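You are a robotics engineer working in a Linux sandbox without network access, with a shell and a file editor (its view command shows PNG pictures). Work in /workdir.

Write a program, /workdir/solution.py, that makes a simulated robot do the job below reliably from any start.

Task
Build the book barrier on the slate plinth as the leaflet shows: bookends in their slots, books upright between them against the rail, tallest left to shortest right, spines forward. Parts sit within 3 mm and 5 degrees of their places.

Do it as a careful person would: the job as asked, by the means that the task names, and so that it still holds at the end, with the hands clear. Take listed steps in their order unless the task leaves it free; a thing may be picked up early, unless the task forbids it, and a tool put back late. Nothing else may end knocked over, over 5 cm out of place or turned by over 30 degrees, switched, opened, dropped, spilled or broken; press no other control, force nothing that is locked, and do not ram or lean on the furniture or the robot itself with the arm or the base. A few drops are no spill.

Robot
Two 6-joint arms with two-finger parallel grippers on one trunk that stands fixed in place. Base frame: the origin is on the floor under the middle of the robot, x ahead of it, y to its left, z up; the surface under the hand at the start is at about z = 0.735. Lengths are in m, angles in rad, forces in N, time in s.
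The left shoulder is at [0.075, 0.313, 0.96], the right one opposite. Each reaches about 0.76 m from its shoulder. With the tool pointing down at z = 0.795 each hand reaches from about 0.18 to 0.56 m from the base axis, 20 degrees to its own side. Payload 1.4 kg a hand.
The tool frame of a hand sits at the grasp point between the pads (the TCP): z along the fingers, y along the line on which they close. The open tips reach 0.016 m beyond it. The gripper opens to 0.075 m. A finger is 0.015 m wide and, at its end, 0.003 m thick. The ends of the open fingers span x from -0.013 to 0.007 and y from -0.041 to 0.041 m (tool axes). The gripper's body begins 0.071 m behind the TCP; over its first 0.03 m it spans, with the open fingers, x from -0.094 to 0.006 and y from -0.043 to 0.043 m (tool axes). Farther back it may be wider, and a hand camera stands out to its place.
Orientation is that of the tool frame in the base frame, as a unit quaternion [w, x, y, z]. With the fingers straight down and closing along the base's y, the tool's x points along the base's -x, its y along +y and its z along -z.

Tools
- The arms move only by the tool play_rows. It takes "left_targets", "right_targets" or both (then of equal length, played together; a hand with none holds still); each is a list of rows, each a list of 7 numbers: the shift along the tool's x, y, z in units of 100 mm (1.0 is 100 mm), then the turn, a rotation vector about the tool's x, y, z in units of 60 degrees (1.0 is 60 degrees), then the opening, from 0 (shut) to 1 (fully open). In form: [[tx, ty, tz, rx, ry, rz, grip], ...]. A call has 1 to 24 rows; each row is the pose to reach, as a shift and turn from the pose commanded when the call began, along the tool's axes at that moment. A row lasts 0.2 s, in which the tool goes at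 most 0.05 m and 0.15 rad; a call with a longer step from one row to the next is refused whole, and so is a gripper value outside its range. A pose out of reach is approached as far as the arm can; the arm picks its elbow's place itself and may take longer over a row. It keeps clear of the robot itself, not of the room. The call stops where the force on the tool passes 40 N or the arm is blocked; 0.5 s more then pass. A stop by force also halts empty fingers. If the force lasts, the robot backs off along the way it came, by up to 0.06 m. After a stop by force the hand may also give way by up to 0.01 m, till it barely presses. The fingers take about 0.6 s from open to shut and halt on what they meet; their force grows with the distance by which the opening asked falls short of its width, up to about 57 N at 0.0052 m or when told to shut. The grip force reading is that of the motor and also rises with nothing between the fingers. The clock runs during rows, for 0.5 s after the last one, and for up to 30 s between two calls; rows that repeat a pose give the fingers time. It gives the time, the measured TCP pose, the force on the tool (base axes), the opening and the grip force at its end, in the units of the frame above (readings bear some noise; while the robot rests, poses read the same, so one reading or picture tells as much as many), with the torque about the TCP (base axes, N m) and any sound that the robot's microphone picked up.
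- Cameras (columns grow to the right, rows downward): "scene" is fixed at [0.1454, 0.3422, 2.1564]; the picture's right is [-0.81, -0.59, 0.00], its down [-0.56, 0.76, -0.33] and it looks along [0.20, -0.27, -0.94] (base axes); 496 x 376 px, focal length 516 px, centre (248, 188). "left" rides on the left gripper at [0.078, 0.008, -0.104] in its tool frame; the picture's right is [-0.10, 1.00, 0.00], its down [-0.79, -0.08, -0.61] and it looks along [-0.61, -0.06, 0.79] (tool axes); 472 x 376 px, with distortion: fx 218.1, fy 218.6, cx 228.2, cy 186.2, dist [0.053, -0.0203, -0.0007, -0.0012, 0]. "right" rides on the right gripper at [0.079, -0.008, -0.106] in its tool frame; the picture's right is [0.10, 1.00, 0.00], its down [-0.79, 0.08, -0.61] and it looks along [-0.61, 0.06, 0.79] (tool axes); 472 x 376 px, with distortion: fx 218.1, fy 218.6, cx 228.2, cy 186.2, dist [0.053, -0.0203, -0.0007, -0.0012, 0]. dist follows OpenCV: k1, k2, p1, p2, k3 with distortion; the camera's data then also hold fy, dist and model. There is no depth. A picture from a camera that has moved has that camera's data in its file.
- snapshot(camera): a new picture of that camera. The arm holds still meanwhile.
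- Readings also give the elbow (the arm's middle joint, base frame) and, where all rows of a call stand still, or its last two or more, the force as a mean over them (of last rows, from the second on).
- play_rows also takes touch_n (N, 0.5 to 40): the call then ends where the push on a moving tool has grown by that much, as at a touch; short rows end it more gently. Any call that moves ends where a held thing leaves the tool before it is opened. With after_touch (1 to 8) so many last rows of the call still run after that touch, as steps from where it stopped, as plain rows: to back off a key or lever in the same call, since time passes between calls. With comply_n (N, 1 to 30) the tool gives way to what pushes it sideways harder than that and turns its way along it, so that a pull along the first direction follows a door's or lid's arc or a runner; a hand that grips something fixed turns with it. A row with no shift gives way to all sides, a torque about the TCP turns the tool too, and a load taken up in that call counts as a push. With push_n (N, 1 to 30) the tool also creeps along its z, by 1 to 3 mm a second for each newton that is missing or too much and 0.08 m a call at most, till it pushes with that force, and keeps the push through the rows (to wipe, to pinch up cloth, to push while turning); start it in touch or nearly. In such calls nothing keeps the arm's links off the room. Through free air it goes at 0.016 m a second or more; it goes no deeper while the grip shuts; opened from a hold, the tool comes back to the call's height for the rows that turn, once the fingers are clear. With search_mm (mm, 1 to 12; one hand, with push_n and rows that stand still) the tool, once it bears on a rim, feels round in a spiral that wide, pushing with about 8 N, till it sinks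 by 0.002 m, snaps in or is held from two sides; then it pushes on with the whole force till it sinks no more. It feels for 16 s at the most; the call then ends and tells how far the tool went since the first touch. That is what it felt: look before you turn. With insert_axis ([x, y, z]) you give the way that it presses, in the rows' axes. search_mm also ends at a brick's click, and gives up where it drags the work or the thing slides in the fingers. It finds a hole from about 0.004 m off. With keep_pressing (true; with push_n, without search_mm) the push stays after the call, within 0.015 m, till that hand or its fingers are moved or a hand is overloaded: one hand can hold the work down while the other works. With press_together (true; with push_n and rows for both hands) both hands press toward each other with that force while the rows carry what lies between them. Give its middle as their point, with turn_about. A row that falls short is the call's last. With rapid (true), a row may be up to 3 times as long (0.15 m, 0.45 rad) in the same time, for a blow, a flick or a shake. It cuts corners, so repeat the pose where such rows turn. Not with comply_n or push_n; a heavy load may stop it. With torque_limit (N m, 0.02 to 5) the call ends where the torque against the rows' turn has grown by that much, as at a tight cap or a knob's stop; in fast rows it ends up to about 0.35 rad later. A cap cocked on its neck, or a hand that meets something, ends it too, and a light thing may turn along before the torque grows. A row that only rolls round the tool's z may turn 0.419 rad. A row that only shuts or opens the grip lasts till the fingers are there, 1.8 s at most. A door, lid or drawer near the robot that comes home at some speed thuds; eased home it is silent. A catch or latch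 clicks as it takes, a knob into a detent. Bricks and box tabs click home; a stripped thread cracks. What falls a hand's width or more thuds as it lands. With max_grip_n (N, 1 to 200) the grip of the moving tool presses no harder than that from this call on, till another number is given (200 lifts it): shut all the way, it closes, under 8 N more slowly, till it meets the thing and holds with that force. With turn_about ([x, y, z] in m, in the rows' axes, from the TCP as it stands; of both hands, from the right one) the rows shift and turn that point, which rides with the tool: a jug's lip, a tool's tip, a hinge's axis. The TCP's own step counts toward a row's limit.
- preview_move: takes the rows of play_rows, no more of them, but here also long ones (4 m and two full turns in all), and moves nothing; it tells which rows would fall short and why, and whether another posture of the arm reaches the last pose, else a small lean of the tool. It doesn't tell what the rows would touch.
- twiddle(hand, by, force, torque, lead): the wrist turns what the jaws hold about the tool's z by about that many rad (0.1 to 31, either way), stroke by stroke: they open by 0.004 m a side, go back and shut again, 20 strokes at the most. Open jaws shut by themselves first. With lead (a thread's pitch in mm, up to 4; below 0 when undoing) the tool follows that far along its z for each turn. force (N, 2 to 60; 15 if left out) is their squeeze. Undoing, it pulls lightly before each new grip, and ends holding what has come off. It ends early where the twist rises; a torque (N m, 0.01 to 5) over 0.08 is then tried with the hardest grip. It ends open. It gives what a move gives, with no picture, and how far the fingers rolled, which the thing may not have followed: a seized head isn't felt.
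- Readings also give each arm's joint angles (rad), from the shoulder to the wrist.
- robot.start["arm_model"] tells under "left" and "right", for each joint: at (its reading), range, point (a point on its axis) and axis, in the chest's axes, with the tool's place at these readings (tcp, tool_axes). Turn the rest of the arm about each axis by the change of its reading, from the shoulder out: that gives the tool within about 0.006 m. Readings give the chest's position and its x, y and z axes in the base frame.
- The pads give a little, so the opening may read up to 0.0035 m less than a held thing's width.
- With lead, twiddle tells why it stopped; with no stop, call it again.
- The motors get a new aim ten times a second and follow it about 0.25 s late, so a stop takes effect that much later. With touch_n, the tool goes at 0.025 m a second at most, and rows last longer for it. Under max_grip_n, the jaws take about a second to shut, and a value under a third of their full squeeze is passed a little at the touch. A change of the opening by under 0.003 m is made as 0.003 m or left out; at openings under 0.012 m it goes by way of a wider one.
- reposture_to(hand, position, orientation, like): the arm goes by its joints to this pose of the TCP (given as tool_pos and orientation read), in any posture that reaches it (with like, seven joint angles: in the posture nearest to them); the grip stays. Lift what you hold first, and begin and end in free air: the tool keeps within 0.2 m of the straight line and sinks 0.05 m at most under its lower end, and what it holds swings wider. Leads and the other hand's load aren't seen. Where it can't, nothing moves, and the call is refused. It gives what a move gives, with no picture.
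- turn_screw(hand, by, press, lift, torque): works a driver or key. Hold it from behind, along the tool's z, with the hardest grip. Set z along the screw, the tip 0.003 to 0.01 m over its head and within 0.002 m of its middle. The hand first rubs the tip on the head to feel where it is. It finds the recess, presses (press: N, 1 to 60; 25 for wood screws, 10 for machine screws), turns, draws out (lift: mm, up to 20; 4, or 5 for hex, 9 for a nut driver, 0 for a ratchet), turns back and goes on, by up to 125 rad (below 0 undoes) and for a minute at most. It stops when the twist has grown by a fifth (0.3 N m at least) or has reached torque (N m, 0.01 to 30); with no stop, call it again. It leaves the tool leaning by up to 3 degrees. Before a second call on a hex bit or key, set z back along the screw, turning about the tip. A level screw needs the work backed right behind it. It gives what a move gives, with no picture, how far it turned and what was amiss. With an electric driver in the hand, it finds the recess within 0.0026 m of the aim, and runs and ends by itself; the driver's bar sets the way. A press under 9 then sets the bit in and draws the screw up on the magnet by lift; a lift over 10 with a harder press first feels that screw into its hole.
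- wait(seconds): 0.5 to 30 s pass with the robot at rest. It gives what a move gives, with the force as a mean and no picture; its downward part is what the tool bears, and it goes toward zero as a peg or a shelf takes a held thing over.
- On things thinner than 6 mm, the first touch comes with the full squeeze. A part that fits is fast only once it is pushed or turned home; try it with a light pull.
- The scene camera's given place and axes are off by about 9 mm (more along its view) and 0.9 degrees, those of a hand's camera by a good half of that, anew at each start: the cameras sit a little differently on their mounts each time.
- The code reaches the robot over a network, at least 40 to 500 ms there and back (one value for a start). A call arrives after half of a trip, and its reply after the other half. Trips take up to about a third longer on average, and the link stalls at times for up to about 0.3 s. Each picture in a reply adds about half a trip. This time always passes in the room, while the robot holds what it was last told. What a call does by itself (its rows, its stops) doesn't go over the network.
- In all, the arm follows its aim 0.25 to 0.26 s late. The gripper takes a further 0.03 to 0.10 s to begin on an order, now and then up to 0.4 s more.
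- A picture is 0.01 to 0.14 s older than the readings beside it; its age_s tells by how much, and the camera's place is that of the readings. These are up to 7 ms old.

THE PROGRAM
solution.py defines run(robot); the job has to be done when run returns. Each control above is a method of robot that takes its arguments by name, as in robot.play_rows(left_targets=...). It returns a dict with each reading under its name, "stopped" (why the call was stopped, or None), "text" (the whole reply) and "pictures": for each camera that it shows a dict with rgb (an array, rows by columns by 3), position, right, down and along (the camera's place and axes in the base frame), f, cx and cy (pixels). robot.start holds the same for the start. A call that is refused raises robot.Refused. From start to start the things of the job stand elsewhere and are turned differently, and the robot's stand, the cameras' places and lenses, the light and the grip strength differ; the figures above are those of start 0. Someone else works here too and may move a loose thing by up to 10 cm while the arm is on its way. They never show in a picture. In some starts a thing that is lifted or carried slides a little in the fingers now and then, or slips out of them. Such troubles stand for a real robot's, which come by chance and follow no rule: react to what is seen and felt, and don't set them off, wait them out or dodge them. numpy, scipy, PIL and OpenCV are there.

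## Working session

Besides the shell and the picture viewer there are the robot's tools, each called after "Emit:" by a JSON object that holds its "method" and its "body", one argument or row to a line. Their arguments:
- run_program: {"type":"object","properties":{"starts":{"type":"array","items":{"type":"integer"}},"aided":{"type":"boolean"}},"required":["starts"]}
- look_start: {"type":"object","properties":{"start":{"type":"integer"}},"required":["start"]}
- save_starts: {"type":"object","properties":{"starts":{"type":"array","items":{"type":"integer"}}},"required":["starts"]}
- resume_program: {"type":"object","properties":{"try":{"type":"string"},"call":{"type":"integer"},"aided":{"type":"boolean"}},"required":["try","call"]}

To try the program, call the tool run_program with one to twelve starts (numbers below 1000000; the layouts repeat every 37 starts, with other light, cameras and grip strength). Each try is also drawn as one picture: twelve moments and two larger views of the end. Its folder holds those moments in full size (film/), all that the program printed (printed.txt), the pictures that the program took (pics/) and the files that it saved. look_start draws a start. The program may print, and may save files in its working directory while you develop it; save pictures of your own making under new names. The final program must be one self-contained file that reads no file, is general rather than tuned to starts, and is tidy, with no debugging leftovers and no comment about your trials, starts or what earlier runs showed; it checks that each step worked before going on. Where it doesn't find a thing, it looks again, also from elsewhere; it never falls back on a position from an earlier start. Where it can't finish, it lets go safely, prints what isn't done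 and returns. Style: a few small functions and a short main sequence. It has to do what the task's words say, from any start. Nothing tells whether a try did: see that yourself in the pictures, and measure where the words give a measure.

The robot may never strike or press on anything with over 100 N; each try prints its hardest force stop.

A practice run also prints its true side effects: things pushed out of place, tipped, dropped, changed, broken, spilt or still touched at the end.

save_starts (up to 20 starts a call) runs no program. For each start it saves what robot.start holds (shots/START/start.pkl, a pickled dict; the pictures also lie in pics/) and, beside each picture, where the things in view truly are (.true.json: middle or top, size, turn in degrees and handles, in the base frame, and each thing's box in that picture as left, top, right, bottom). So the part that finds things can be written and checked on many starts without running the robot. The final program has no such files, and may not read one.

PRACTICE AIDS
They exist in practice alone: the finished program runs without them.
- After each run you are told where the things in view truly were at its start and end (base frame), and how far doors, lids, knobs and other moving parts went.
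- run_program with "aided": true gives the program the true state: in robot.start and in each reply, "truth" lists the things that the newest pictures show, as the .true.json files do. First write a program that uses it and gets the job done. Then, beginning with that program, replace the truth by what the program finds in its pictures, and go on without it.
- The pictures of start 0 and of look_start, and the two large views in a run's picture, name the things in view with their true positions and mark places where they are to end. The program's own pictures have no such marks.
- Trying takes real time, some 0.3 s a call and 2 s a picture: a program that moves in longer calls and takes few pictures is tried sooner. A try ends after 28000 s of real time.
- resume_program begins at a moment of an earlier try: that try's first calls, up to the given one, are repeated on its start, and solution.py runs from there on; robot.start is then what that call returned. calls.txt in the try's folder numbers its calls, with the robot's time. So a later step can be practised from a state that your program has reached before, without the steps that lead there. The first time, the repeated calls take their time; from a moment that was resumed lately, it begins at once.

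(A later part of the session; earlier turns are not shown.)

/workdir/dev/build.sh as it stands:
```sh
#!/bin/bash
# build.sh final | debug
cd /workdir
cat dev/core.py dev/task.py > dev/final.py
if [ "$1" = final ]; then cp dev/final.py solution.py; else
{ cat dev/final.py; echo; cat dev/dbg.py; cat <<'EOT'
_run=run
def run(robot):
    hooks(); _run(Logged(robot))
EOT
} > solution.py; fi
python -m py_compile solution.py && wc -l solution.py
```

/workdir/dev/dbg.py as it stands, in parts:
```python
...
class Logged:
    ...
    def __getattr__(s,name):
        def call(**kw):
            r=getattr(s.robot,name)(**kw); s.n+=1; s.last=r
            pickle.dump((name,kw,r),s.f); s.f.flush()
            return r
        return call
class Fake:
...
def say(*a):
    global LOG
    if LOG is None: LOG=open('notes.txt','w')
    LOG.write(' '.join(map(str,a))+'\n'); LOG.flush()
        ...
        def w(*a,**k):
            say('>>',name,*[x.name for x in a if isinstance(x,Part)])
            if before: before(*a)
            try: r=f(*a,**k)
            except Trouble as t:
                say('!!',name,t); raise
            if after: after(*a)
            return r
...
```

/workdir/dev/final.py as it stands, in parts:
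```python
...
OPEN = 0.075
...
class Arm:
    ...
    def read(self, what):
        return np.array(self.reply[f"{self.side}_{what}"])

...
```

```bash
cd /workdir; cat >> dev/dbg.py <<'E'
class Faulty(Logged):
    """practice only: lets held things slide in mid-move"""
    RATE=0.45
    def __init__(s,robot):
        super().__init__(robot); s.rng=np.random.default_rng(); s.plan={}; s.weak=set(); s.last=robot.start; s.shut={}
    def play_rows(s,**kw):
        (key,rows),=kw.items(); side=key.split('_')[0]; w=s.last.get(side+'_grip_width') or s.w[side]
        shut=rows[-1][6]==0
        if shut and not s.shut.get(side): s.plan[side]=(s.rng.integers(2,6) if s.rng.random()<s.RATE else -1)
        s.shut[side]=shut
        if side in s.weak: kw['max_grip_n']=200; s.weak.discard(side)
        if shut and w>0.012:
            s.plan[side]-=1
            if s.plan[side]==0:
                if len(rows)<4: s.plan[side]=1
                elif s.rng.random()<0.3:
                    kw['max_grip_n']=float(s.rng.uniform(2.5,6)); s.weak.add(side); say('FAULT weak',kw['max_grip_n'])
                else:
                    i=int(s.rng.integers(0,max(1,len(rows)-4))) if s.rng.random()<0.5 else 0; k=int(s.rng.integers(2,5))
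                    for r in rows[i:i+k]: r[:]=[*r[:6],(w+0.0012)/OPEN]
                    rows[-1]=[*rows[-1][:6],0.0]; say('FAULT open rows',i,k,'of',len(rows))
        r=Logged.__getattr__(s,'play_rows')(**kw); s.w={x:r[x+'_grip_width'] for x in('left','right')}
        return r
E
python - <<'E'
s=open('/workdir/dev/build.sh').read()
s=s.replace('''{ cat dev/final.py; echo; cat dev/dbg.py; cat <<'EOT\'''','''{ cat dev/final.py; echo; cat dev/dbg.py; [ "$1" = fault ] && echo "WRAP=Faulty" || echo "WRAP=Logged"; cat <<'EOT\'''').replace("_run(Logged(robot))","_run(WRAP(robot))")
open('/workdir/dev/build.sh','w').write(s)
E
cat dev/sum.py; dev/build.sh fault; tail -5 solution.py
```

```text
"""summary of the notes of a batch"""
import re,sys,glob,numpy as np
for d in sorted(glob.glob(f'/workdir/runs/{sys.argv[1]}_start*'),key=lambda p:int(p.split('start')[1])):
    L=open(d+'/notes.txt').read().splitlines()
    done=[(l.split('[')[0][8:].strip(),np.array(l.split('[')[1].split(']')[0].split(),float)) for l in L if l.startswith('== done')]
    rev=[np.array(l.split('[')[1].split(']')[0].split(),float) for l in L if l.startswith('== review')]
    big=[l for l in L if 'SLID' in l and np.abs(np.array(l.split('[')[1].split(']')[0].split(),float)).max()>3]
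    n=lambda k:sum(l.startswith('>> '+k) for l in L)
    print(d.split('/')[-1],'survey',n('survey'),'inspect',n('inspect'),'bring',n('bring'),'slides',len(big),'min imprint',min([float(l.split()[1]) for l in L if l.strip().startswith('imprint')]+[1]),
      'max done',np.abs([o for _,o in done]).max(0) if done else '', 'max review',np.abs(rev).max(0) if rev else '',[l for l in L if 'wall' in l][-1].split(']')[1] if done else '')
    for i,l in enumerate(L):
        if l.startswith('PRINT') and 'barrier stands' not in l: print('    ',i,l[:150])
1344 solution.py
        return r
WRAP=Faulty
_run=run
def run(robot):
    hooks(); _run(WRAP(robot))
```

Emit:
{"method": "run_program", "body": {
  "starts": [61,62,63,65,66,67,68,70,71,72,74,75],
  "aided": true
}}

```text
start 61: the program ran to its end; ended at 974 s after 563 calls; force stops 0; side effects: none; picture: runs/035_start61/film.png
truly, at the start (base frame, m): granite bookend middle [0.6, 0.334, 0.826], turned -90.0 degrees; granite bookend middle [0.6, -0.206, 0.826], turned -90.0 degrees; black pocket book middle [0.437, -0.199, 0.837], turned -90.0 degrees; white pocket book middle [0.437, 0.388, 0.833], turned -90.0 degrees; green pocket book middle [0.437, -0.321, 0.829], turned -90.0 degrees; yellow pocket book middle [0.437, 0.266, 0.825], turned -90.0 degrees; blue pocket book middle [0.425, 0.449, 0.821], turned -90.0 degrees; pink pocket book middle [0.425, -0.26, 0.817], turned -90.0 degrees; brown pocket book middle [0.425, 0.327, 0.813], turned -90.0 degrees; orange pocket book middle [0.425, -0.138, 0.809], turned -90.0 degrees
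truly, at the end (base frame, m): granite bookend middle [0.425, 0.183, 0.837], turned -90.0 degrees; granite bookend middle [0.425, -0.056, 0.837], turned -90.0 degrees; black pocket book middle [0.428, 0.158, 0.861], turned -90.0 degrees; white pocket book middle [0.428, 0.129, 0.857], turned -90.0 degrees; green pocket book middle [0.428, 0.101, 0.853], turned -90.0 degrees; yellow pocket book middle [0.428, 0.074, 0.849], turned -90.0 degrees; blue pocket book middle [0.428, 0.047, 0.845], turned -90.0 degrees; pink pocket book middle [0.428, 0.021, 0.841], turned -90.0 degrees; brown pocket book middle [0.428, -0.005, 0.837], turned -90.0 degrees; orange pocket book middle [0.428, -0.033, 0.833], turned -90.0 degrees; slate plinth middle [0.43, 0.064, 0.77], turned -90.0 degrees
truly, parts that move: brown shipping box left bottom flap turns from 90 (shut) to 0 (open) degrees: 0 at the start, 0 to 0 on the way, 0 at the end; brown shipping box front bottom flap turns from 90 (shut) to 0 (open) degrees: 0 at the start, 0 to 0 on the way, 0 at the end
Starting over with the pink: the pink has slipped in the fingers.
The barrier stands; all parts are in place.

start 62: the program ran to its end; ended at 1446 s after 970 calls; force stops 0; side effects: none; picture: runs/035_start62/film.png
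truly, at the start (base frame, m): granite bookend middle [0.6, 0.334, 0.826], turned -90.0 degrees; granite bookend middle [0.6, -0.206, 0.826], turned -90.0 degrees; black pocket book middle [0.437, -0.199, 0.837], turned -90.0 degrees; white pocket book middle [0.437, 0.388, 0.833], turned -90.0 degrees; green pocket book middle [0.437, -0.321, 0.829], turned -90.0 degrees; yellow pocket book middle [0.437, 0.266, 0.825], turned -90.0 degrees; blue pocket book middle [0.425, 0.449, 0.821], turned -90.0 degrees; pink pocket book middle [0.425, -0.26, 0.817], turned -90.0 degrees; brown pocket book middle [0.425, 0.327, 0.813], turned -90.0 degrees; orange pocket book middle [0.425, -0.138, 0.809], turned -90.0 degrees; slate plinth middle [0.43, 0.064, 0.77], turned -90.0 degrees; green project board middle [0.505, 0.064, 0.745], turned -90.0 degrees; small brown board middle [0.458, 0.299, 0.604], turned 0.0 degrees; brown shipping box back bottom flap middle [0.361, -0.241, 0.612], turned to 0.0 degrees (shut 90.0, open 0.0)
truly, at the end (base frame, m): granite bookend middle [0.425, 0.183, 0.837], turned -90.0 degrees; granite bookend middle [0.6, -0.206, 0.826], turned -90.0 degrees; black pocket book middle [0.428, 0.159, 0.861], turned -90.0 degrees; white pocket book middle [0.428, 0.129, 0.857], turned -90.0 degrees; green pocket book middle [0.428, 0.102, 0.853], turned -90.0 degrees; yellow pocket book middle [0.428, 0.074, 0.849], turned -91.0 degrees; blue pocket book middle [0.428, 0.047, 0.845], turned -90.0 degrees; pink pocket book middle [0.411, -0.18, 0.781], turned -55.0 degrees; brown pocket book middle [0.425, 0.327, 0.813], turned -90.0 degrees; orange pocket book middle [0.425, -0.216, 0.756], turned -37.0 degrees; slate plinth middle [0.43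, 0.064, 0.77], turned -90.0 degrees; brown shipping box back bottom flap middle [0.361, -0.241, 0.612], turned to 0.0 degrees (shut 90.0, open 0.0)
truly, parts that move: brown shipping box back bottom flap turns from 90 (shut) to 0 (open) degrees: 0 at the start, 0 to 0 on the way, 0 at the end; brown shipping box left bottom flap turns from 90 (shut) to 0 (open) degrees: 0 at the start, 0 to 0 on the way, 0 at the end; brown shipping box front bottom flap turns from 90 (shut) to 0 (open) degrees: 0 at the start, 0 to 0 on the way, 0 at the end
Starting over with the left bookend: the left bookend has slipped in the fingers.
Starting over with the black: the black has slipped in the fingers.
Starting over with the pink: the pink has slipped in the fingers.
Starting over with the pink: cannot find the pink, orange.
Starting over with the pink: cannot find the pink, orange.
Starting over with the pink: cannot find the pink, orange.
Starting over with the pink: cannot find the pink, orange.
Starting over with the pink: cannot find the pink, orange.
Stopped: the pink could not be placed.
Not seen in place: pink, brown, orange, right bookend.

start 63: the program ran to its end; ended at 931 s after 565 calls; force stops 0; side effects: none; picture: runs/035_start63/film.png
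truly, at the start (base frame, m): granite bookend middle [0.65, 0.284, 0.826], turned -90.0 degrees; granite bookend middle [0.65, -0.256, 0.826], turned -90.0 degrees; black pocket book middle [0.487, -0.249, 0.837], turned -90.0 degrees; white pocket book middle [0.487, 0.338, 0.833], turned -90.0 degrees; green pocket book middle [0.487, -0.371, 0.829], turned -90.0 degrees; yellow pocket book middle [0.487, 0.216, 0.825], turned -90.0 degrees; blue pocket book middle [0.475, 0.399, 0.821], turned -90.0 degrees; pink pocket book middle [0.475, -0.31, 0.817], turned -90.0 degrees; brown pocket book middle [0.475, 0.277, 0.813], turned -90.0 degrees; orange pocket book middle [0.475, -0.188, 0.809], turned -90.0 degrees; brown shipping box back bottom flap middle [0.411, -0.291, 0.612], turned to 0.0 degrees (shut 90.0, open 0.0)
truly, at the end (base frame, m): granite bookend middle [0.801, 0.285, 0.78], turned -90.0 degrees; granite bookend middle [0.65, -0.256, 0.826], turned -90.0 degrees; black pocket book middle [0.487, -0.249, 0.837], turned -90.0 degrees; white pocket book middle [0.487, 0.338, 0.833], turned -90.0 degrees; green pocket book middle [0.487, -0.371, 0.829], turned -90.0 degrees; yellow pocket book middle [0.487, 0.216, 0.825], turned -90.0 degrees; blue pocket book middle [0.475, 0.399, 0.821], turned -90.0 degrees; pink pocket book middle [0.475, -0.31, 0.817], turned -90.0 degrees; brown pocket book middle [0.475, 0.277, 0.813], turned -90.0 degrees; orange pocket book middle [0.475, -0.188, 0.809], turned -90.0 degrees; brown shipping box back bottom flap middle [0.411, -0.291, 0.612], turned to 0.0 degrees (shut 90.0, open 0.0)
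truly, parts that move: brown shipping box back bottom flap turns from 90 (shut) to 0 (open) degrees: 0 at the start, 0 to 0 on the way, 0 at the end; brown shipping box left bottom flap turns from 90 (shut) to 0 (open) degrees: 0 at the start, 0 to 0 on the way, 0 at the end; brown shipping box left wall turns from 90 (shut) to 0 (open) degrees: 2 at the start, 2 to 2 on the way, 2 at the end; brown shipping box front bottom flap turns from 90 (shut) to 0 (open) degrees: 0 at the start, 0 to 0 on the way, 0 at the end; brown shipping box back wall turns from 90 (shut) to 0 (open) degrees: 178 at the start, 178 to 178 on the way, 178 at the end
Starting over with the left bookend: the left bookend has slipped in the fingers.
Starting over with the left bookend: cannot find the left bookend.
Starting over with the left bookend: cannot find the left bookend.
Starting over with the left bookend: cannot find the left bookend.
Starting over with the left bookend: cannot find the left bookend.
Starting over with the left bookend: cannot find the left bookend.
Stopped: the left bookend could not be placed.
Not seen in place: left bookend, black, white, green, yellow, blue, pink, brown, orange, right bookend.

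start 65: the program ran to its end; ended at 1253 s after 983 calls; force stops 0; side effects: none; picture: runs/035_start65/film.png
truly, at the start (base frame, m): granite bookend middle [0.6, 0.334, 0.826], turned -90.0 degrees; granite bookend middle [0.6, -0.206, 0.826], turned -90.0 degrees; black pocket book middle [0.437, -0.199, 0.837], turned -90.0 degrees; white pocket book middle [0.437, 0.388, 0.833], turned -90.0 degrees; green pocket book middle [0.437, -0.321, 0.829], turned -90.0 degrees; yellow pocket book middle [0.437, 0.266, 0.825], turned -90.0 degrees; blue pocket book middle [0.425, 0.449, 0.821], turned -90.0 degrees; pink pocket book middle [0.425, -0.26, 0.817], turned -90.0 degrees; brown pocket book middle [0.425, 0.327, 0.813], turned -90.0 degrees; orange pocket book middle [0.425, -0.138, 0.809], turned -90.0 degrees; slate plinth middle [0.43, 0.064, 0.77], turned -90.0 degrees; green project board middle [0.505, 0.064, 0.745], turned -90.0 degrees
truly, at the end (base frame, m): granite bookend middle [0.425, 0.184, 0.837], turned -90.0 degrees; granite bookend middle [0.6, -0.206, 0.826], turned -90.0 degrees; black pocket book middle [0.428, 0.157, 0.861], turned -90.0 degrees; white pocket book middle [0.428, 0.128, 0.857], turned -90.0 degrees; green pocket book middle [0.428, 0.101, 0.853], turned -90.0 degrees; yellow pocket book middle [0.428, 0.074, 0.849], turned -90.0 degrees; blue pocket book middle [0.428, 0.047, 0.845], turned -90.0 degrees; pink pocket book middle [0.411, -0.178, 0.781], turned -58.0 degrees; brown pocket book middle [0.425, 0.327, 0.813], turned -90.0 degrees; orange pocket book middle [0.425, -0.216, 0.756], turned -39.0 degrees; slate plinth middle [0.43, 0.064, 0.77], turned -90.0 degrees
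Starting over with the pink: the pink has slipped in the fingers.
Starting over with the pink: cannot find the pink, orange.
Starting over with the pink: cannot find the pink, orange.
Starting over with the pink: cannot find the pink, orange.
Starting over with the pink: cannot find the pink, orange.
Starting over with the pink: cannot find the pink, orange.
Stopped: the pink could not be placed.
Not seen in place: pink, brown, orange, right bookend.

start 66: the program ran to its end; ended at 1583 s after 1305 calls; force stops 0; side effects: none; picture: runs/035_start66/film.png
truly, at the start (base frame, m): granite bookend middle [0.6, 0.284, 0.826], turned -90.0 degrees; granite bookend middle [0.6, -0.256, 0.826], turned -90.0 degrees; black pocket book middle [0.437, -0.249, 0.837], turned -90.0 degrees; white pocket book middle [0.437, 0.338, 0.833], turned -90.0 degrees; green pocket book middle [0.437, -0.371, 0.829], turned -90.0 degrees; yellow pocket book middle [0.437, 0.216, 0.825], turned -90.0 degrees; blue pocket book middle [0.425, 0.399, 0.821], turned -90.0 degrees; pink pocket book middle [0.425, -0.31, 0.817], turned -90.0 degrees; brown pocket book middle [0.425, 0.277, 0.813], turned -90.0 degrees; orange pocket book middle [0.425, -0.188, 0.809], turned -90.0 degrees; brown shipping box back bottom flap middle [0.361, -0.291, 0.612], turned to 0.0 degrees (shut 90.0, open 0.0)
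truly, at the end (base frame, m): granite bookend middle [0.426, 0.133, 0.837], turned -90.0 degrees; granite bookend middle [0.6, -0.256, 0.826], turned -90.0 degrees; black pocket book middle [0.423, -0.006, 0.783], turned -47.0 degrees; white pocket book middle [0.294, 0.125, 0.749], turned 0.0 degrees; green pocket book middle [0.437, -0.371, 0.829], turned -90.0 degrees; yellow pocket book middle [0.438, 0.305, 0.787], turned -90.0 degrees; blue pocket book middle [0.427, 0.495, 0.754], turned 90.0 degrees; pink pocket book middle [0.425, -0.31, 0.817], turned -90.0 degrees; brown pocket book middle [0.424, 0.351, 0.771], turned -90.0 degrees; orange pocket book middle [0.425, -0.188, 0.809], turned -90.0 degrees; brown shipping box back bottom flap middle [0.361, -0.291, 0.612], turned to 0.0 degrees (shut 90.0, open 0.0)
truly, parts that move: brown shipping box back bottom flap turns from 90 (shut) to 0 (open) degrees: 0 at the start, 0 to 0 on the way, 0 at the end; brown shipping box left bottom flap turns from 90 (shut) to 0 (open) degrees: 0 at the start, 0 to 0 on the way, 0 at the end; brown shipping box front bottom flap turns from 90 (shut) to 0 (open) degrees: 0 at the start, 0 to 0 on the way, 0 at the end
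Starting over with the black: the black has slipped in the fingers.
Starting over with the white: the white has slipped in the fingers.
Starting over with the white: cannot find the white, yellow, blue, brown.
Starting over with the white: cannot find the white, yellow, blue, brown.
Starting over with the white: cannot find the white, yellow, blue, brown.
Starting over with the white: cannot find the white, yellow, blue, brown.
Starting over with the white: cannot find the white, yellow, blue, brown.
Stopped: the white could not be placed.
Not seen in place: white, green, yellow, blue, pink, brown, orange, right bookend.

start 67: the program ran to its end; ended at 1305 s after 803 calls; force stops 0; side effects: none; picture: runs/035_start67/film.png
truly, at the start (base frame, m): granite bookend middle [0.6, 0.334, 0.826], turned -90.0 degrees; granite bookend middle [0.6, -0.206, 0.826], turned -90.0 degrees; black pocket book middle [0.437, -0.199, 0.837], turned -90.0 degrees; white pocket book middle [0.437, 0.388, 0.833], turned -90.0 degrees; green pocket book middle [0.437, -0.321, 0.829], turned -90.0 degrees; yellow pocket book middle [0.437, 0.266, 0.825], turned -90.0 degrees; blue pocket book middle [0.425, 0.449, 0.821], turned -90.0 degrees; pink pocket book middle [0.425, -0.26, 0.817], turned -90.0 degrees; brown pocket book middle [0.425, 0.327, 0.813], turned -90.0 degrees; orange pocket book middle [0.425, -0.138, 0.809], turned -90.0 degrees; brown shipping box back bottom flap middle [0.361, -0.241, 0.612], turned to 0.0 degrees (shut 90.0, open 0.0)
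truly, at the end (base frame, m): granite bookend middle [0.426, 0.184, 0.837], turned -90.0 degrees; granite bookend middle [0.425, -0.056, 0.837], turned -90.0 degrees; black pocket book middle [0.428, 0.156, 0.861], turned -90.0 degrees; white pocket book middle [0.428, 0.128, 0.857], turned -90.0 degrees; green pocket book middle [0.428, 0.101, 0.853], turned -90.0 degrees; yellow pocket book middle [0.428, 0.075, 0.849], turned -90.0 degrees; blue pocket book middle [0.428, 0.047, 0.845], turned -90.0 degrees; pink pocket book middle [0.428, 0.021, 0.841], turned -90.0 degrees; brown pocket book middle [0.428, -0.004, 0.837], turned -90.0 degrees; orange pocket book middle [0.428, -0.031, 0.833], turned -90.0 degrees; slate plinth middle [0.43, 0.064, 0.77], turned -90.0 degrees; brown shipping box back bottom flap middle [0.361, -0.241, 0.612], turned to 0.0 degrees (shut 90.0, open 0.0); old mobile phone middle [0.376, 0.209, 0.619], turned 0.0 degrees
truly, parts that move: brown shipping box back bottom flap turns from 90 (shut) to 0 (open) degrees: 0 at the start, 0 to 0 on the way, 0 at the end; brown shipping box left bottom flap turns from 90 (shut) to 0 (open) degrees: 0 at the start, 0 to 0 on the way, 0 at the end; brown shipping box front bottom flap turns from 90 (shut) to 0 (open) degrees: 0 at the start, 0 to 0 on the way, 0 at the end
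Starting over with the left bookend: the left bookend has slipped in the fingers.
Starting over with the white: the white has slipped in the fingers.
Starting over with the yellow: the yellow has slipped in the fingers.
Starting over with the orange: the orange has slipped in the fingers.
Starting over with the orange: the orange has slipped in the fingers.
Starting over with the right bookend: stopped in row 4 (right hand): the held thing left the tool; the commanded pose is now the measured one.
The barrier stands; all parts are in place.

start 68: the program ran to its end; ended at 781 s after 569 calls; force stops 0; side effects: none; picture: runs/035_start68/film.png
truly, at the start (base frame, m): granite bookend middle [0.6, 0.334, 0.826], turned -90.0 degrees; granite bookend middle [0.6, -0.206, 0.826], turned -90.0 degrees; black pocket book middle [0.437, -0.199, 0.837], turned -90.0 degrees; white pocket book middle [0.437, 0.388, 0.833], turned -90.0 degrees; green pocket book middle [0.437, -0.321, 0.829], turned -90.0 degrees; yellow pocket book middle [0.437, 0.266, 0.825], turned -90.0 degrees; blue pocket book middle [0.425, 0.449, 0.821], turned -90.0 degrees; pink pocket book middle [0.425, -0.26, 0.817], turned -90.0 degrees; brown pocket book middle [0.425, 0.327, 0.813], turned -90.0 degrees; orange pocket book middle [0.425, -0.138, 0.809], turned -90.0 degrees; brown shipping box back bottom flap middle [0.361, -0.241, 0.612], turned to 0.0 degrees (shut 90.0, open 0.0)
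truly, at the end (base frame, m): granite bookend middle [0.425, 0.183, 0.837], turned -90.0 degrees; granite bookend middle [0.6, -0.206, 0.826], turned -90.0 degrees; black pocket book middle [0.439, -0.199, 0.837], turned -90.0 degrees; white pocket book middle [0.437, 0.388, 0.833], turned -90.0 degrees; green pocket book middle [0.437, -0.321, 0.829], turned -90.0 degrees; yellow pocket book middle [0.437, 0.266, 0.825], turned -90.0 degrees; blue pocket book middle [0.425, 0.449, 0.821], turned -90.0 degrees; pink pocket book middle [0.425, -0.26, 0.817], turned -90.0 degrees; brown pocket book middle [0.425, 0.327, 0.813], turned -90.0 degrees; orange pocket book middle [0.425, -0.067, 0.78], turned -111.0 degrees; slate plinth middle [0.43, 0.064, 0.77], turned -90.0 degrees; brown shipping box back bottom flap middle [0.361, -0.241, 0.612], turned to 0.0 degrees (shut 90.0, open 0.0)
truly, parts that move: brown shipping box back bottom flap turns from 90 (shut) to 0 (open) degrees: 0 at the start, 0 to 0 on the way, 0 at the end; brown shipping box left bottom flap turns from 90 (shut) to 0 (open) degrees: 0 at the start, 0 to 0 on the way, 0 at the end; brown shipping box front bottom flap turns from 90 (shut) to 0 (open) degrees: 0 at the start, 0 to 0 on the way, 0 at the end
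Starting over with the black: the black has slipped in the fingers.
Starting over with the black: the right arm finds no free way.
Starting over with the black: cannot find the orange.
Starting over with the black: cannot find the orange.
Starting over with the black: cannot find the orange.
Starting over with the black: cannot find the orange.
Stopped: the black could not be placed.
Not seen in place: black, white, green, yellow, blue, pink, brown, orange, right bookend.

start 70: the program ran to its end; ended at 922 s after 530 calls; force stops 0; side effects: none; picture: runs/035_start70/film.png
truly, at the start (base frame, m): granite bookend middle [0.6, 0.334, 0.826], turned -90.0 degrees; granite bookend middle [0.6, -0.206, 0.826], turned -90.0 degrees; black pocket book middle [0.437, -0.199, 0.837], turned -90.0 degrees; white pocket book middle [0.437, 0.388, 0.833], turned -90.0 degrees; green pocket book middle [0.437, -0.321, 0.829], turned -90.0 degrees; yellow pocket book middle [0.437, 0.266, 0.825], turned -90.0 degrees; blue pocket book middle [0.425, 0.449, 0.821], turned -90.0 degrees; pink pocket book middle [0.425, -0.26, 0.817], turned -90.0 degrees; brown pocket book middle [0.425, 0.327, 0.813], turned -90.0 degrees; orange pocket book middle [0.425, -0.138, 0.809], turned -90.0 degrees; slate plinth middle [0.43, 0.064, 0.77], turned -90.0 degrees; green project board middle [0.505, 0.064, 0.745], turned -90.0 degrees; old mobile phone middle [0.376, 0.209, 0.619], turned 0.0 degrees; label feeder middle [0.458, 0.41, 0.646], turned 0.0 degrees; small brown board middle [0.458, 0.299, 0.604], turned 0.0 degrees
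truly, at the end (base frame, m): granite bookend middle [0.425, 0.183, 0.837], turned -90.0 degrees; granite bookend middle [0.425, -0.055, 0.837], turned -90.0 degrees; black pocket book middle [0.428, 0.158, 0.861], turned -90.0 degrees; white pocket book middle [0.428, 0.129, 0.857], turned -90.0 degrees; green pocket book middle [0.428, 0.101, 0.853], turned -90.0 degrees; yellow pocket book middle [0.428, 0.074, 0.849], turned -90.0 degrees; blue pocket book middle [0.428, 0.048, 0.845], turned -90.0 degrees; pink pocket book middle [0.428, 0.022, 0.841], turned -90.0 degrees; brown pocket book middle [0.428, -0.006, 0.837], turned -90.0 degrees; orange pocket book middle [0.428, -0.032, 0.833], turned -90.0 degrees; label feeder middle [0.458, 0.41, 0.646], turned 0.0 degrees; slate plinth middle [0.43, 0.064, 0.77], turned -90.0 degrees; old mobile phone middle [0.376, 0.209, 0.619], turned 0.0 degrees
Starting over with the brown: the brown has slipped in the fingers.
The barrier stands; all parts are in place.

start 71: the program ran to its end; ended at 1015 s after 715 calls; force stops 0; side effects: none; picture: runs/035_start71/film.png
truly, at the start (base frame, m): granite bookend middle [0.6, 0.334, 0.826], turned -90.0 degrees; granite bookend middle [0.6, -0.206, 0.826], turned -90.0 degrees; black pocket book middle [0.437, -0.199, 0.837], turned -90.0 degrees; white pocket book middle [0.437, 0.388, 0.833], turned -90.0 degrees; green pocket book middle [0.437, -0.321, 0.829], turned -90.0 degrees; yellow pocket book middle [0.437, 0.266, 0.825], turned -90.0 degrees; blue pocket book middle [0.425, 0.449, 0.821], turned -90.0 degrees; pink pocket book middle [0.425, -0.26, 0.817], turned -90.0 degrees; brown pocket book middle [0.425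, 0.327, 0.813], turned -90.0 degrees; orange pocket book middle [0.425, -0.138, 0.809], turned -90.0 degrees
truly, at the end (base frame, m): granite bookend middle [0.425, 0.184, 0.837], turned -90.0 degrees; granite bookend middle [0.425, -0.055, 0.837], turned -90.0 degrees; black pocket book middle [0.428, 0.157, 0.861], turned -90.0 degrees; white pocket book middle [0.428, 0.129, 0.857], turned -90.0 degrees; green pocket book middle [0.428, 0.101, 0.853], turned -90.0 degrees; yellow pocket book middle [0.428, 0.074, 0.849], turned -90.0 degrees; blue pocket book middle [0.428, 0.046, 0.845], turned -90.0 degrees; pink pocket book middle [0.428, 0.021, 0.841], turned -90.0 degrees; brown pocket book middle [0.428, -0.005, 0.837], turned -90.0 degrees; orange pocket book middle [0.428, -0.033, 0.833], turned -90.0 degrees; slate plinth middle [0.43, 0.064, 0.77], turned -90.0 degrees
truly, parts that move: brown shipping box left bottom flap turns from 90 (shut) to 0 (open) degrees: 0 at the start, 0 to 0 on the way, 0 at the end; brown shipping box front bottom flap turns from 90 (shut) to 0 (open) degrees: 0 at the start, 0 to 0 on the way, 0 at the end
Starting over with the black: the black has slipped in the fingers.
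Starting over with the blue: the blue has slipped in the fingers.
Starting over with the pink: the pink has slipped in the fingers.
Starting over with the pink: the pink has slipped in the fingers.
Starting over with the brown: the brown has slipped in the fingers.
The barrier stands; all parts are in place.

start 72: the program ran to its end; ended at 890 s after 589 calls; force stops 0; side effects: none; picture: runs/035_start72/film.png
truly, at the start (base frame, m): granite bookend middle [0.6, 0.334, 0.826], turned -90.0 degrees; granite bookend middle [0.6, -0.206, 0.826], turned -90.0 degrees; black pocket book middle [0.437, -0.199, 0.837], turned -90.0 degrees; white pocket book middle [0.437, 0.388, 0.833], turned -90.0 degrees; green pocket book middle [0.437, -0.321, 0.829], turned -90.0 degrees; yellow pocket book middle [0.437, 0.266, 0.825], turned -90.0 degrees; blue pocket book middle [0.425, 0.449, 0.821], turned -90.0 degrees; pink pocket book middle [0.425, -0.26, 0.817], turned -90.0 degrees; brown pocket book middle [0.425, 0.327, 0.813], turned -90.0 degrees; orange pocket book middle [0.425, -0.138, 0.809], turned -90.0 degrees
truly, at the end (base frame, m): granite bookend middle [0.425, 0.183, 0.837], turned -90.0 degrees; granite bookend middle [0.425, -0.055, 0.837], turned -90.0 degrees; black pocket book middle [0.428, 0.158, 0.861], turned -90.0 degrees; white pocket book middle [0.428, 0.129, 0.857], turned -90.0 degrees; green pocket book middle [0.428, 0.102, 0.853], turned -90.0 degrees; yellow pocket book middle [0.428, 0.074, 0.849], turned -90.0 degrees; blue pocket book middle [0.428, 0.048, 0.845], turned -90.0 degrees; pink pocket book middle [0.428, 0.02, 0.841], turned -90.0 degrees; brown pocket book middle [0.428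, -0.006, 0.837], turned -90.0 degrees; orange pocket book middle [0.428, -0.033, 0.833], turned -90.0 degrees; slate plinth middle [0.43, 0.064, 0.77], turned -90.0 degrees
truly, parts that move: brown shipping box left bottom flap turns from 90 (shut) to 0 (open) degrees: 0 at the start, 0 to 0 on the way, 0 at the end; brown shipping box front bottom flap turns from 90 (shut) to 0 (open) degrees: 0 at the start, 0 to 0 on the way, 0 at the end
Starting over with the black: the black has slipped in the fingers.
The barrier stands; all parts are in place.

start 74: the program ran to its end; ended at 201 s after 115 calls; force stops 0; side effects: none; picture: runs/035_start74/film.png
truly, at the start (base frame, m): granite bookend middle [0.6, 0.284, 0.826], turned -90.0 degrees; granite bookend middle [0.6, -0.256, 0.826], turned -90.0 degrees; black pocket book middle [0.437, -0.249, 0.837], turned -90.0 degrees; white pocket book middle [0.437, 0.338, 0.833], turned -90.0 degrees; green pocket book middle [0.437, -0.371, 0.829], turned -90.0 degrees; yellow pocket book middle [0.437, 0.216, 0.825], turned -90.0 degrees; blue pocket book middle [0.425, 0.399, 0.821], turned -90.0 degrees; pink pocket book middle [0.425, -0.31, 0.817], turned -90.0 degrees; brown pocket book middle [0.425, 0.277, 0.813], turned -90.0 degrees; orange pocket book middle [0.425, -0.188, 0.809], turned -90.0 degrees
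truly, at the end (base frame, m): granite bookend middle [0.546, 0.166, 0.826], turned -90.0 degrees; granite bookend middle [0.6, -0.256, 0.826], turned -90.0 degrees; black pocket book middle [0.437, -0.249, 0.837], turned -90.0 degrees; white pocket book middle [0.437, 0.338, 0.833], turned -90.0 degrees; green pocket book middle [0.437, -0.371, 0.829], turned -90.0 degrees; yellow pocket book middle [0.437, 0.216, 0.825], turned -90.0 degrees; blue pocket book middle [0.425, 0.399, 0.821], turned -90.0 degrees; pink pocket book middle [0.425, -0.31, 0.817], turned -90.0 degrees; brown pocket book middle [0.425, 0.277, 0.813], turned -90.0 degrees; orange pocket book middle [0.425, -0.188, 0.809], turned -90.0 degrees
truly, parts that move: brown shipping box left bottom flap turns from 90 (shut) to 0 (open) degrees: 0 at the start, 0 to 0 on the way, 0 at the end
Starting over with the left bookend: the left bookend has slipped in the fingers.
Starting over with the left bookend: the left bookend has slipped in the fingers.
Starting over with the left bookend: the left bookend has slipped in the fingers.
Starting over with the left bookend: the left bookend is not where it was.
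Starting over with the left bookend: the left bookend is not where it was.
Starting over with the left bookend: the left bookend is not where it was.
Stopped: the left bookend could not be placed.
Not seen in place: left bookend, black, white, green, yellow, blue, pink, brown, orange, right bookend.

start 75: the program ran to its end; ended at 1795 s after 1044 calls; force stops 0; side effects: none; picture: runs/035_start75/film.png
truly, at the start (base frame, m): granite bookend middle [0.65, 0.284, 0.826], turned -90.0 degrees; granite bookend middle [0.65, -0.256, 0.826], turned -90.0 degrees; black pocket book middle [0.487, -0.249, 0.837], turned -90.0 degrees; white pocket book middle [0.487, 0.338, 0.833], turned -90.0 degrees; green pocket book middle [0.487, -0.371, 0.829], turned -90.0 degrees; yellow pocket book middle [0.487, 0.216, 0.825], turned -90.0 degrees; blue pocket book middle [0.475, 0.399, 0.821], turned -90.0 degrees; pink pocket book middle [0.475, -0.31, 0.817], turned -90.0 degrees; brown pocket book middle [0.475, 0.277, 0.813], turned -90.0 degrees; orange pocket book middle [0.475, -0.188, 0.809], turned -90.0 degrees; brown shipping box back bottom flap middle [0.411, -0.291, 0.612], turned to 0.0 degrees (shut 90.0, open 0.0)
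truly, at the end (base frame, m): granite bookend middle [0.475, 0.134, 0.837], turned -90.0 degrees; granite bookend middle [0.634, -0.177, 0.76], turned 90.0 degrees; black pocket book middle [0.478, 0.108, 0.861], turned -91.0 degrees; white pocket book middle [0.478, 0.08, 0.857], turned -91.0 degrees; green pocket book middle [0.477, 0.053, 0.853], turned -91.0 degrees; yellow pocket book middle [0.478, 0.025, 0.849], turned -90.0 degrees; blue pocket book middle [0.478, -0.003, 0.845], turned -90.0 degrees; pink pocket book middle [0.478, -0.03, 0.841], turned -90.0 degrees; brown pocket book middle [0.478, -0.056, 0.837], turned -90.0 degrees; orange pocket book middle [0.478, -0.082, 0.833], turned -90.0 degrees
truly, parts that move: brown shipping box back bottom flap turns from 90 (shut) to 0 (open) degrees: 0 at the start, 0 to 0 on the way, 0 at the end; brown shipping box left bottom flap turns from 90 (shut) to 0 (open) degrees: 0 at the start, 0 to 0 on the way, 0 at the end; brown shipping box front bottom flap turns from 90 (shut) to 0 (open) degrees: 0 at the start, 0 to 0 on the way, 0 at the end
Starting over with the yellow: the yellow has slipped in the fingers.
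Starting over with the blue: stopped in row 6 (left hand): the held thing left the tool; the commanded pose is now the measured one.
Starting over with the pink: the pink has slipped in the fingers.
Starting over with the right bookend: stopped in row 5 (right hand): the held thing left the tool; the commanded pose is now the measured one.
Starting over with the right bookend: cannot find the right bookend.
Starting over with the right bookend: cannot find the right bookend.
Starting over with the right bookend: cannot find the right bookend.
Starting over with the right bookend: cannot find the right bookend.
Starting over with the right bookend: cannot find the right bookend.
Stopped: the right bookend could not be placed.
Not seen in place: right bookend.
```

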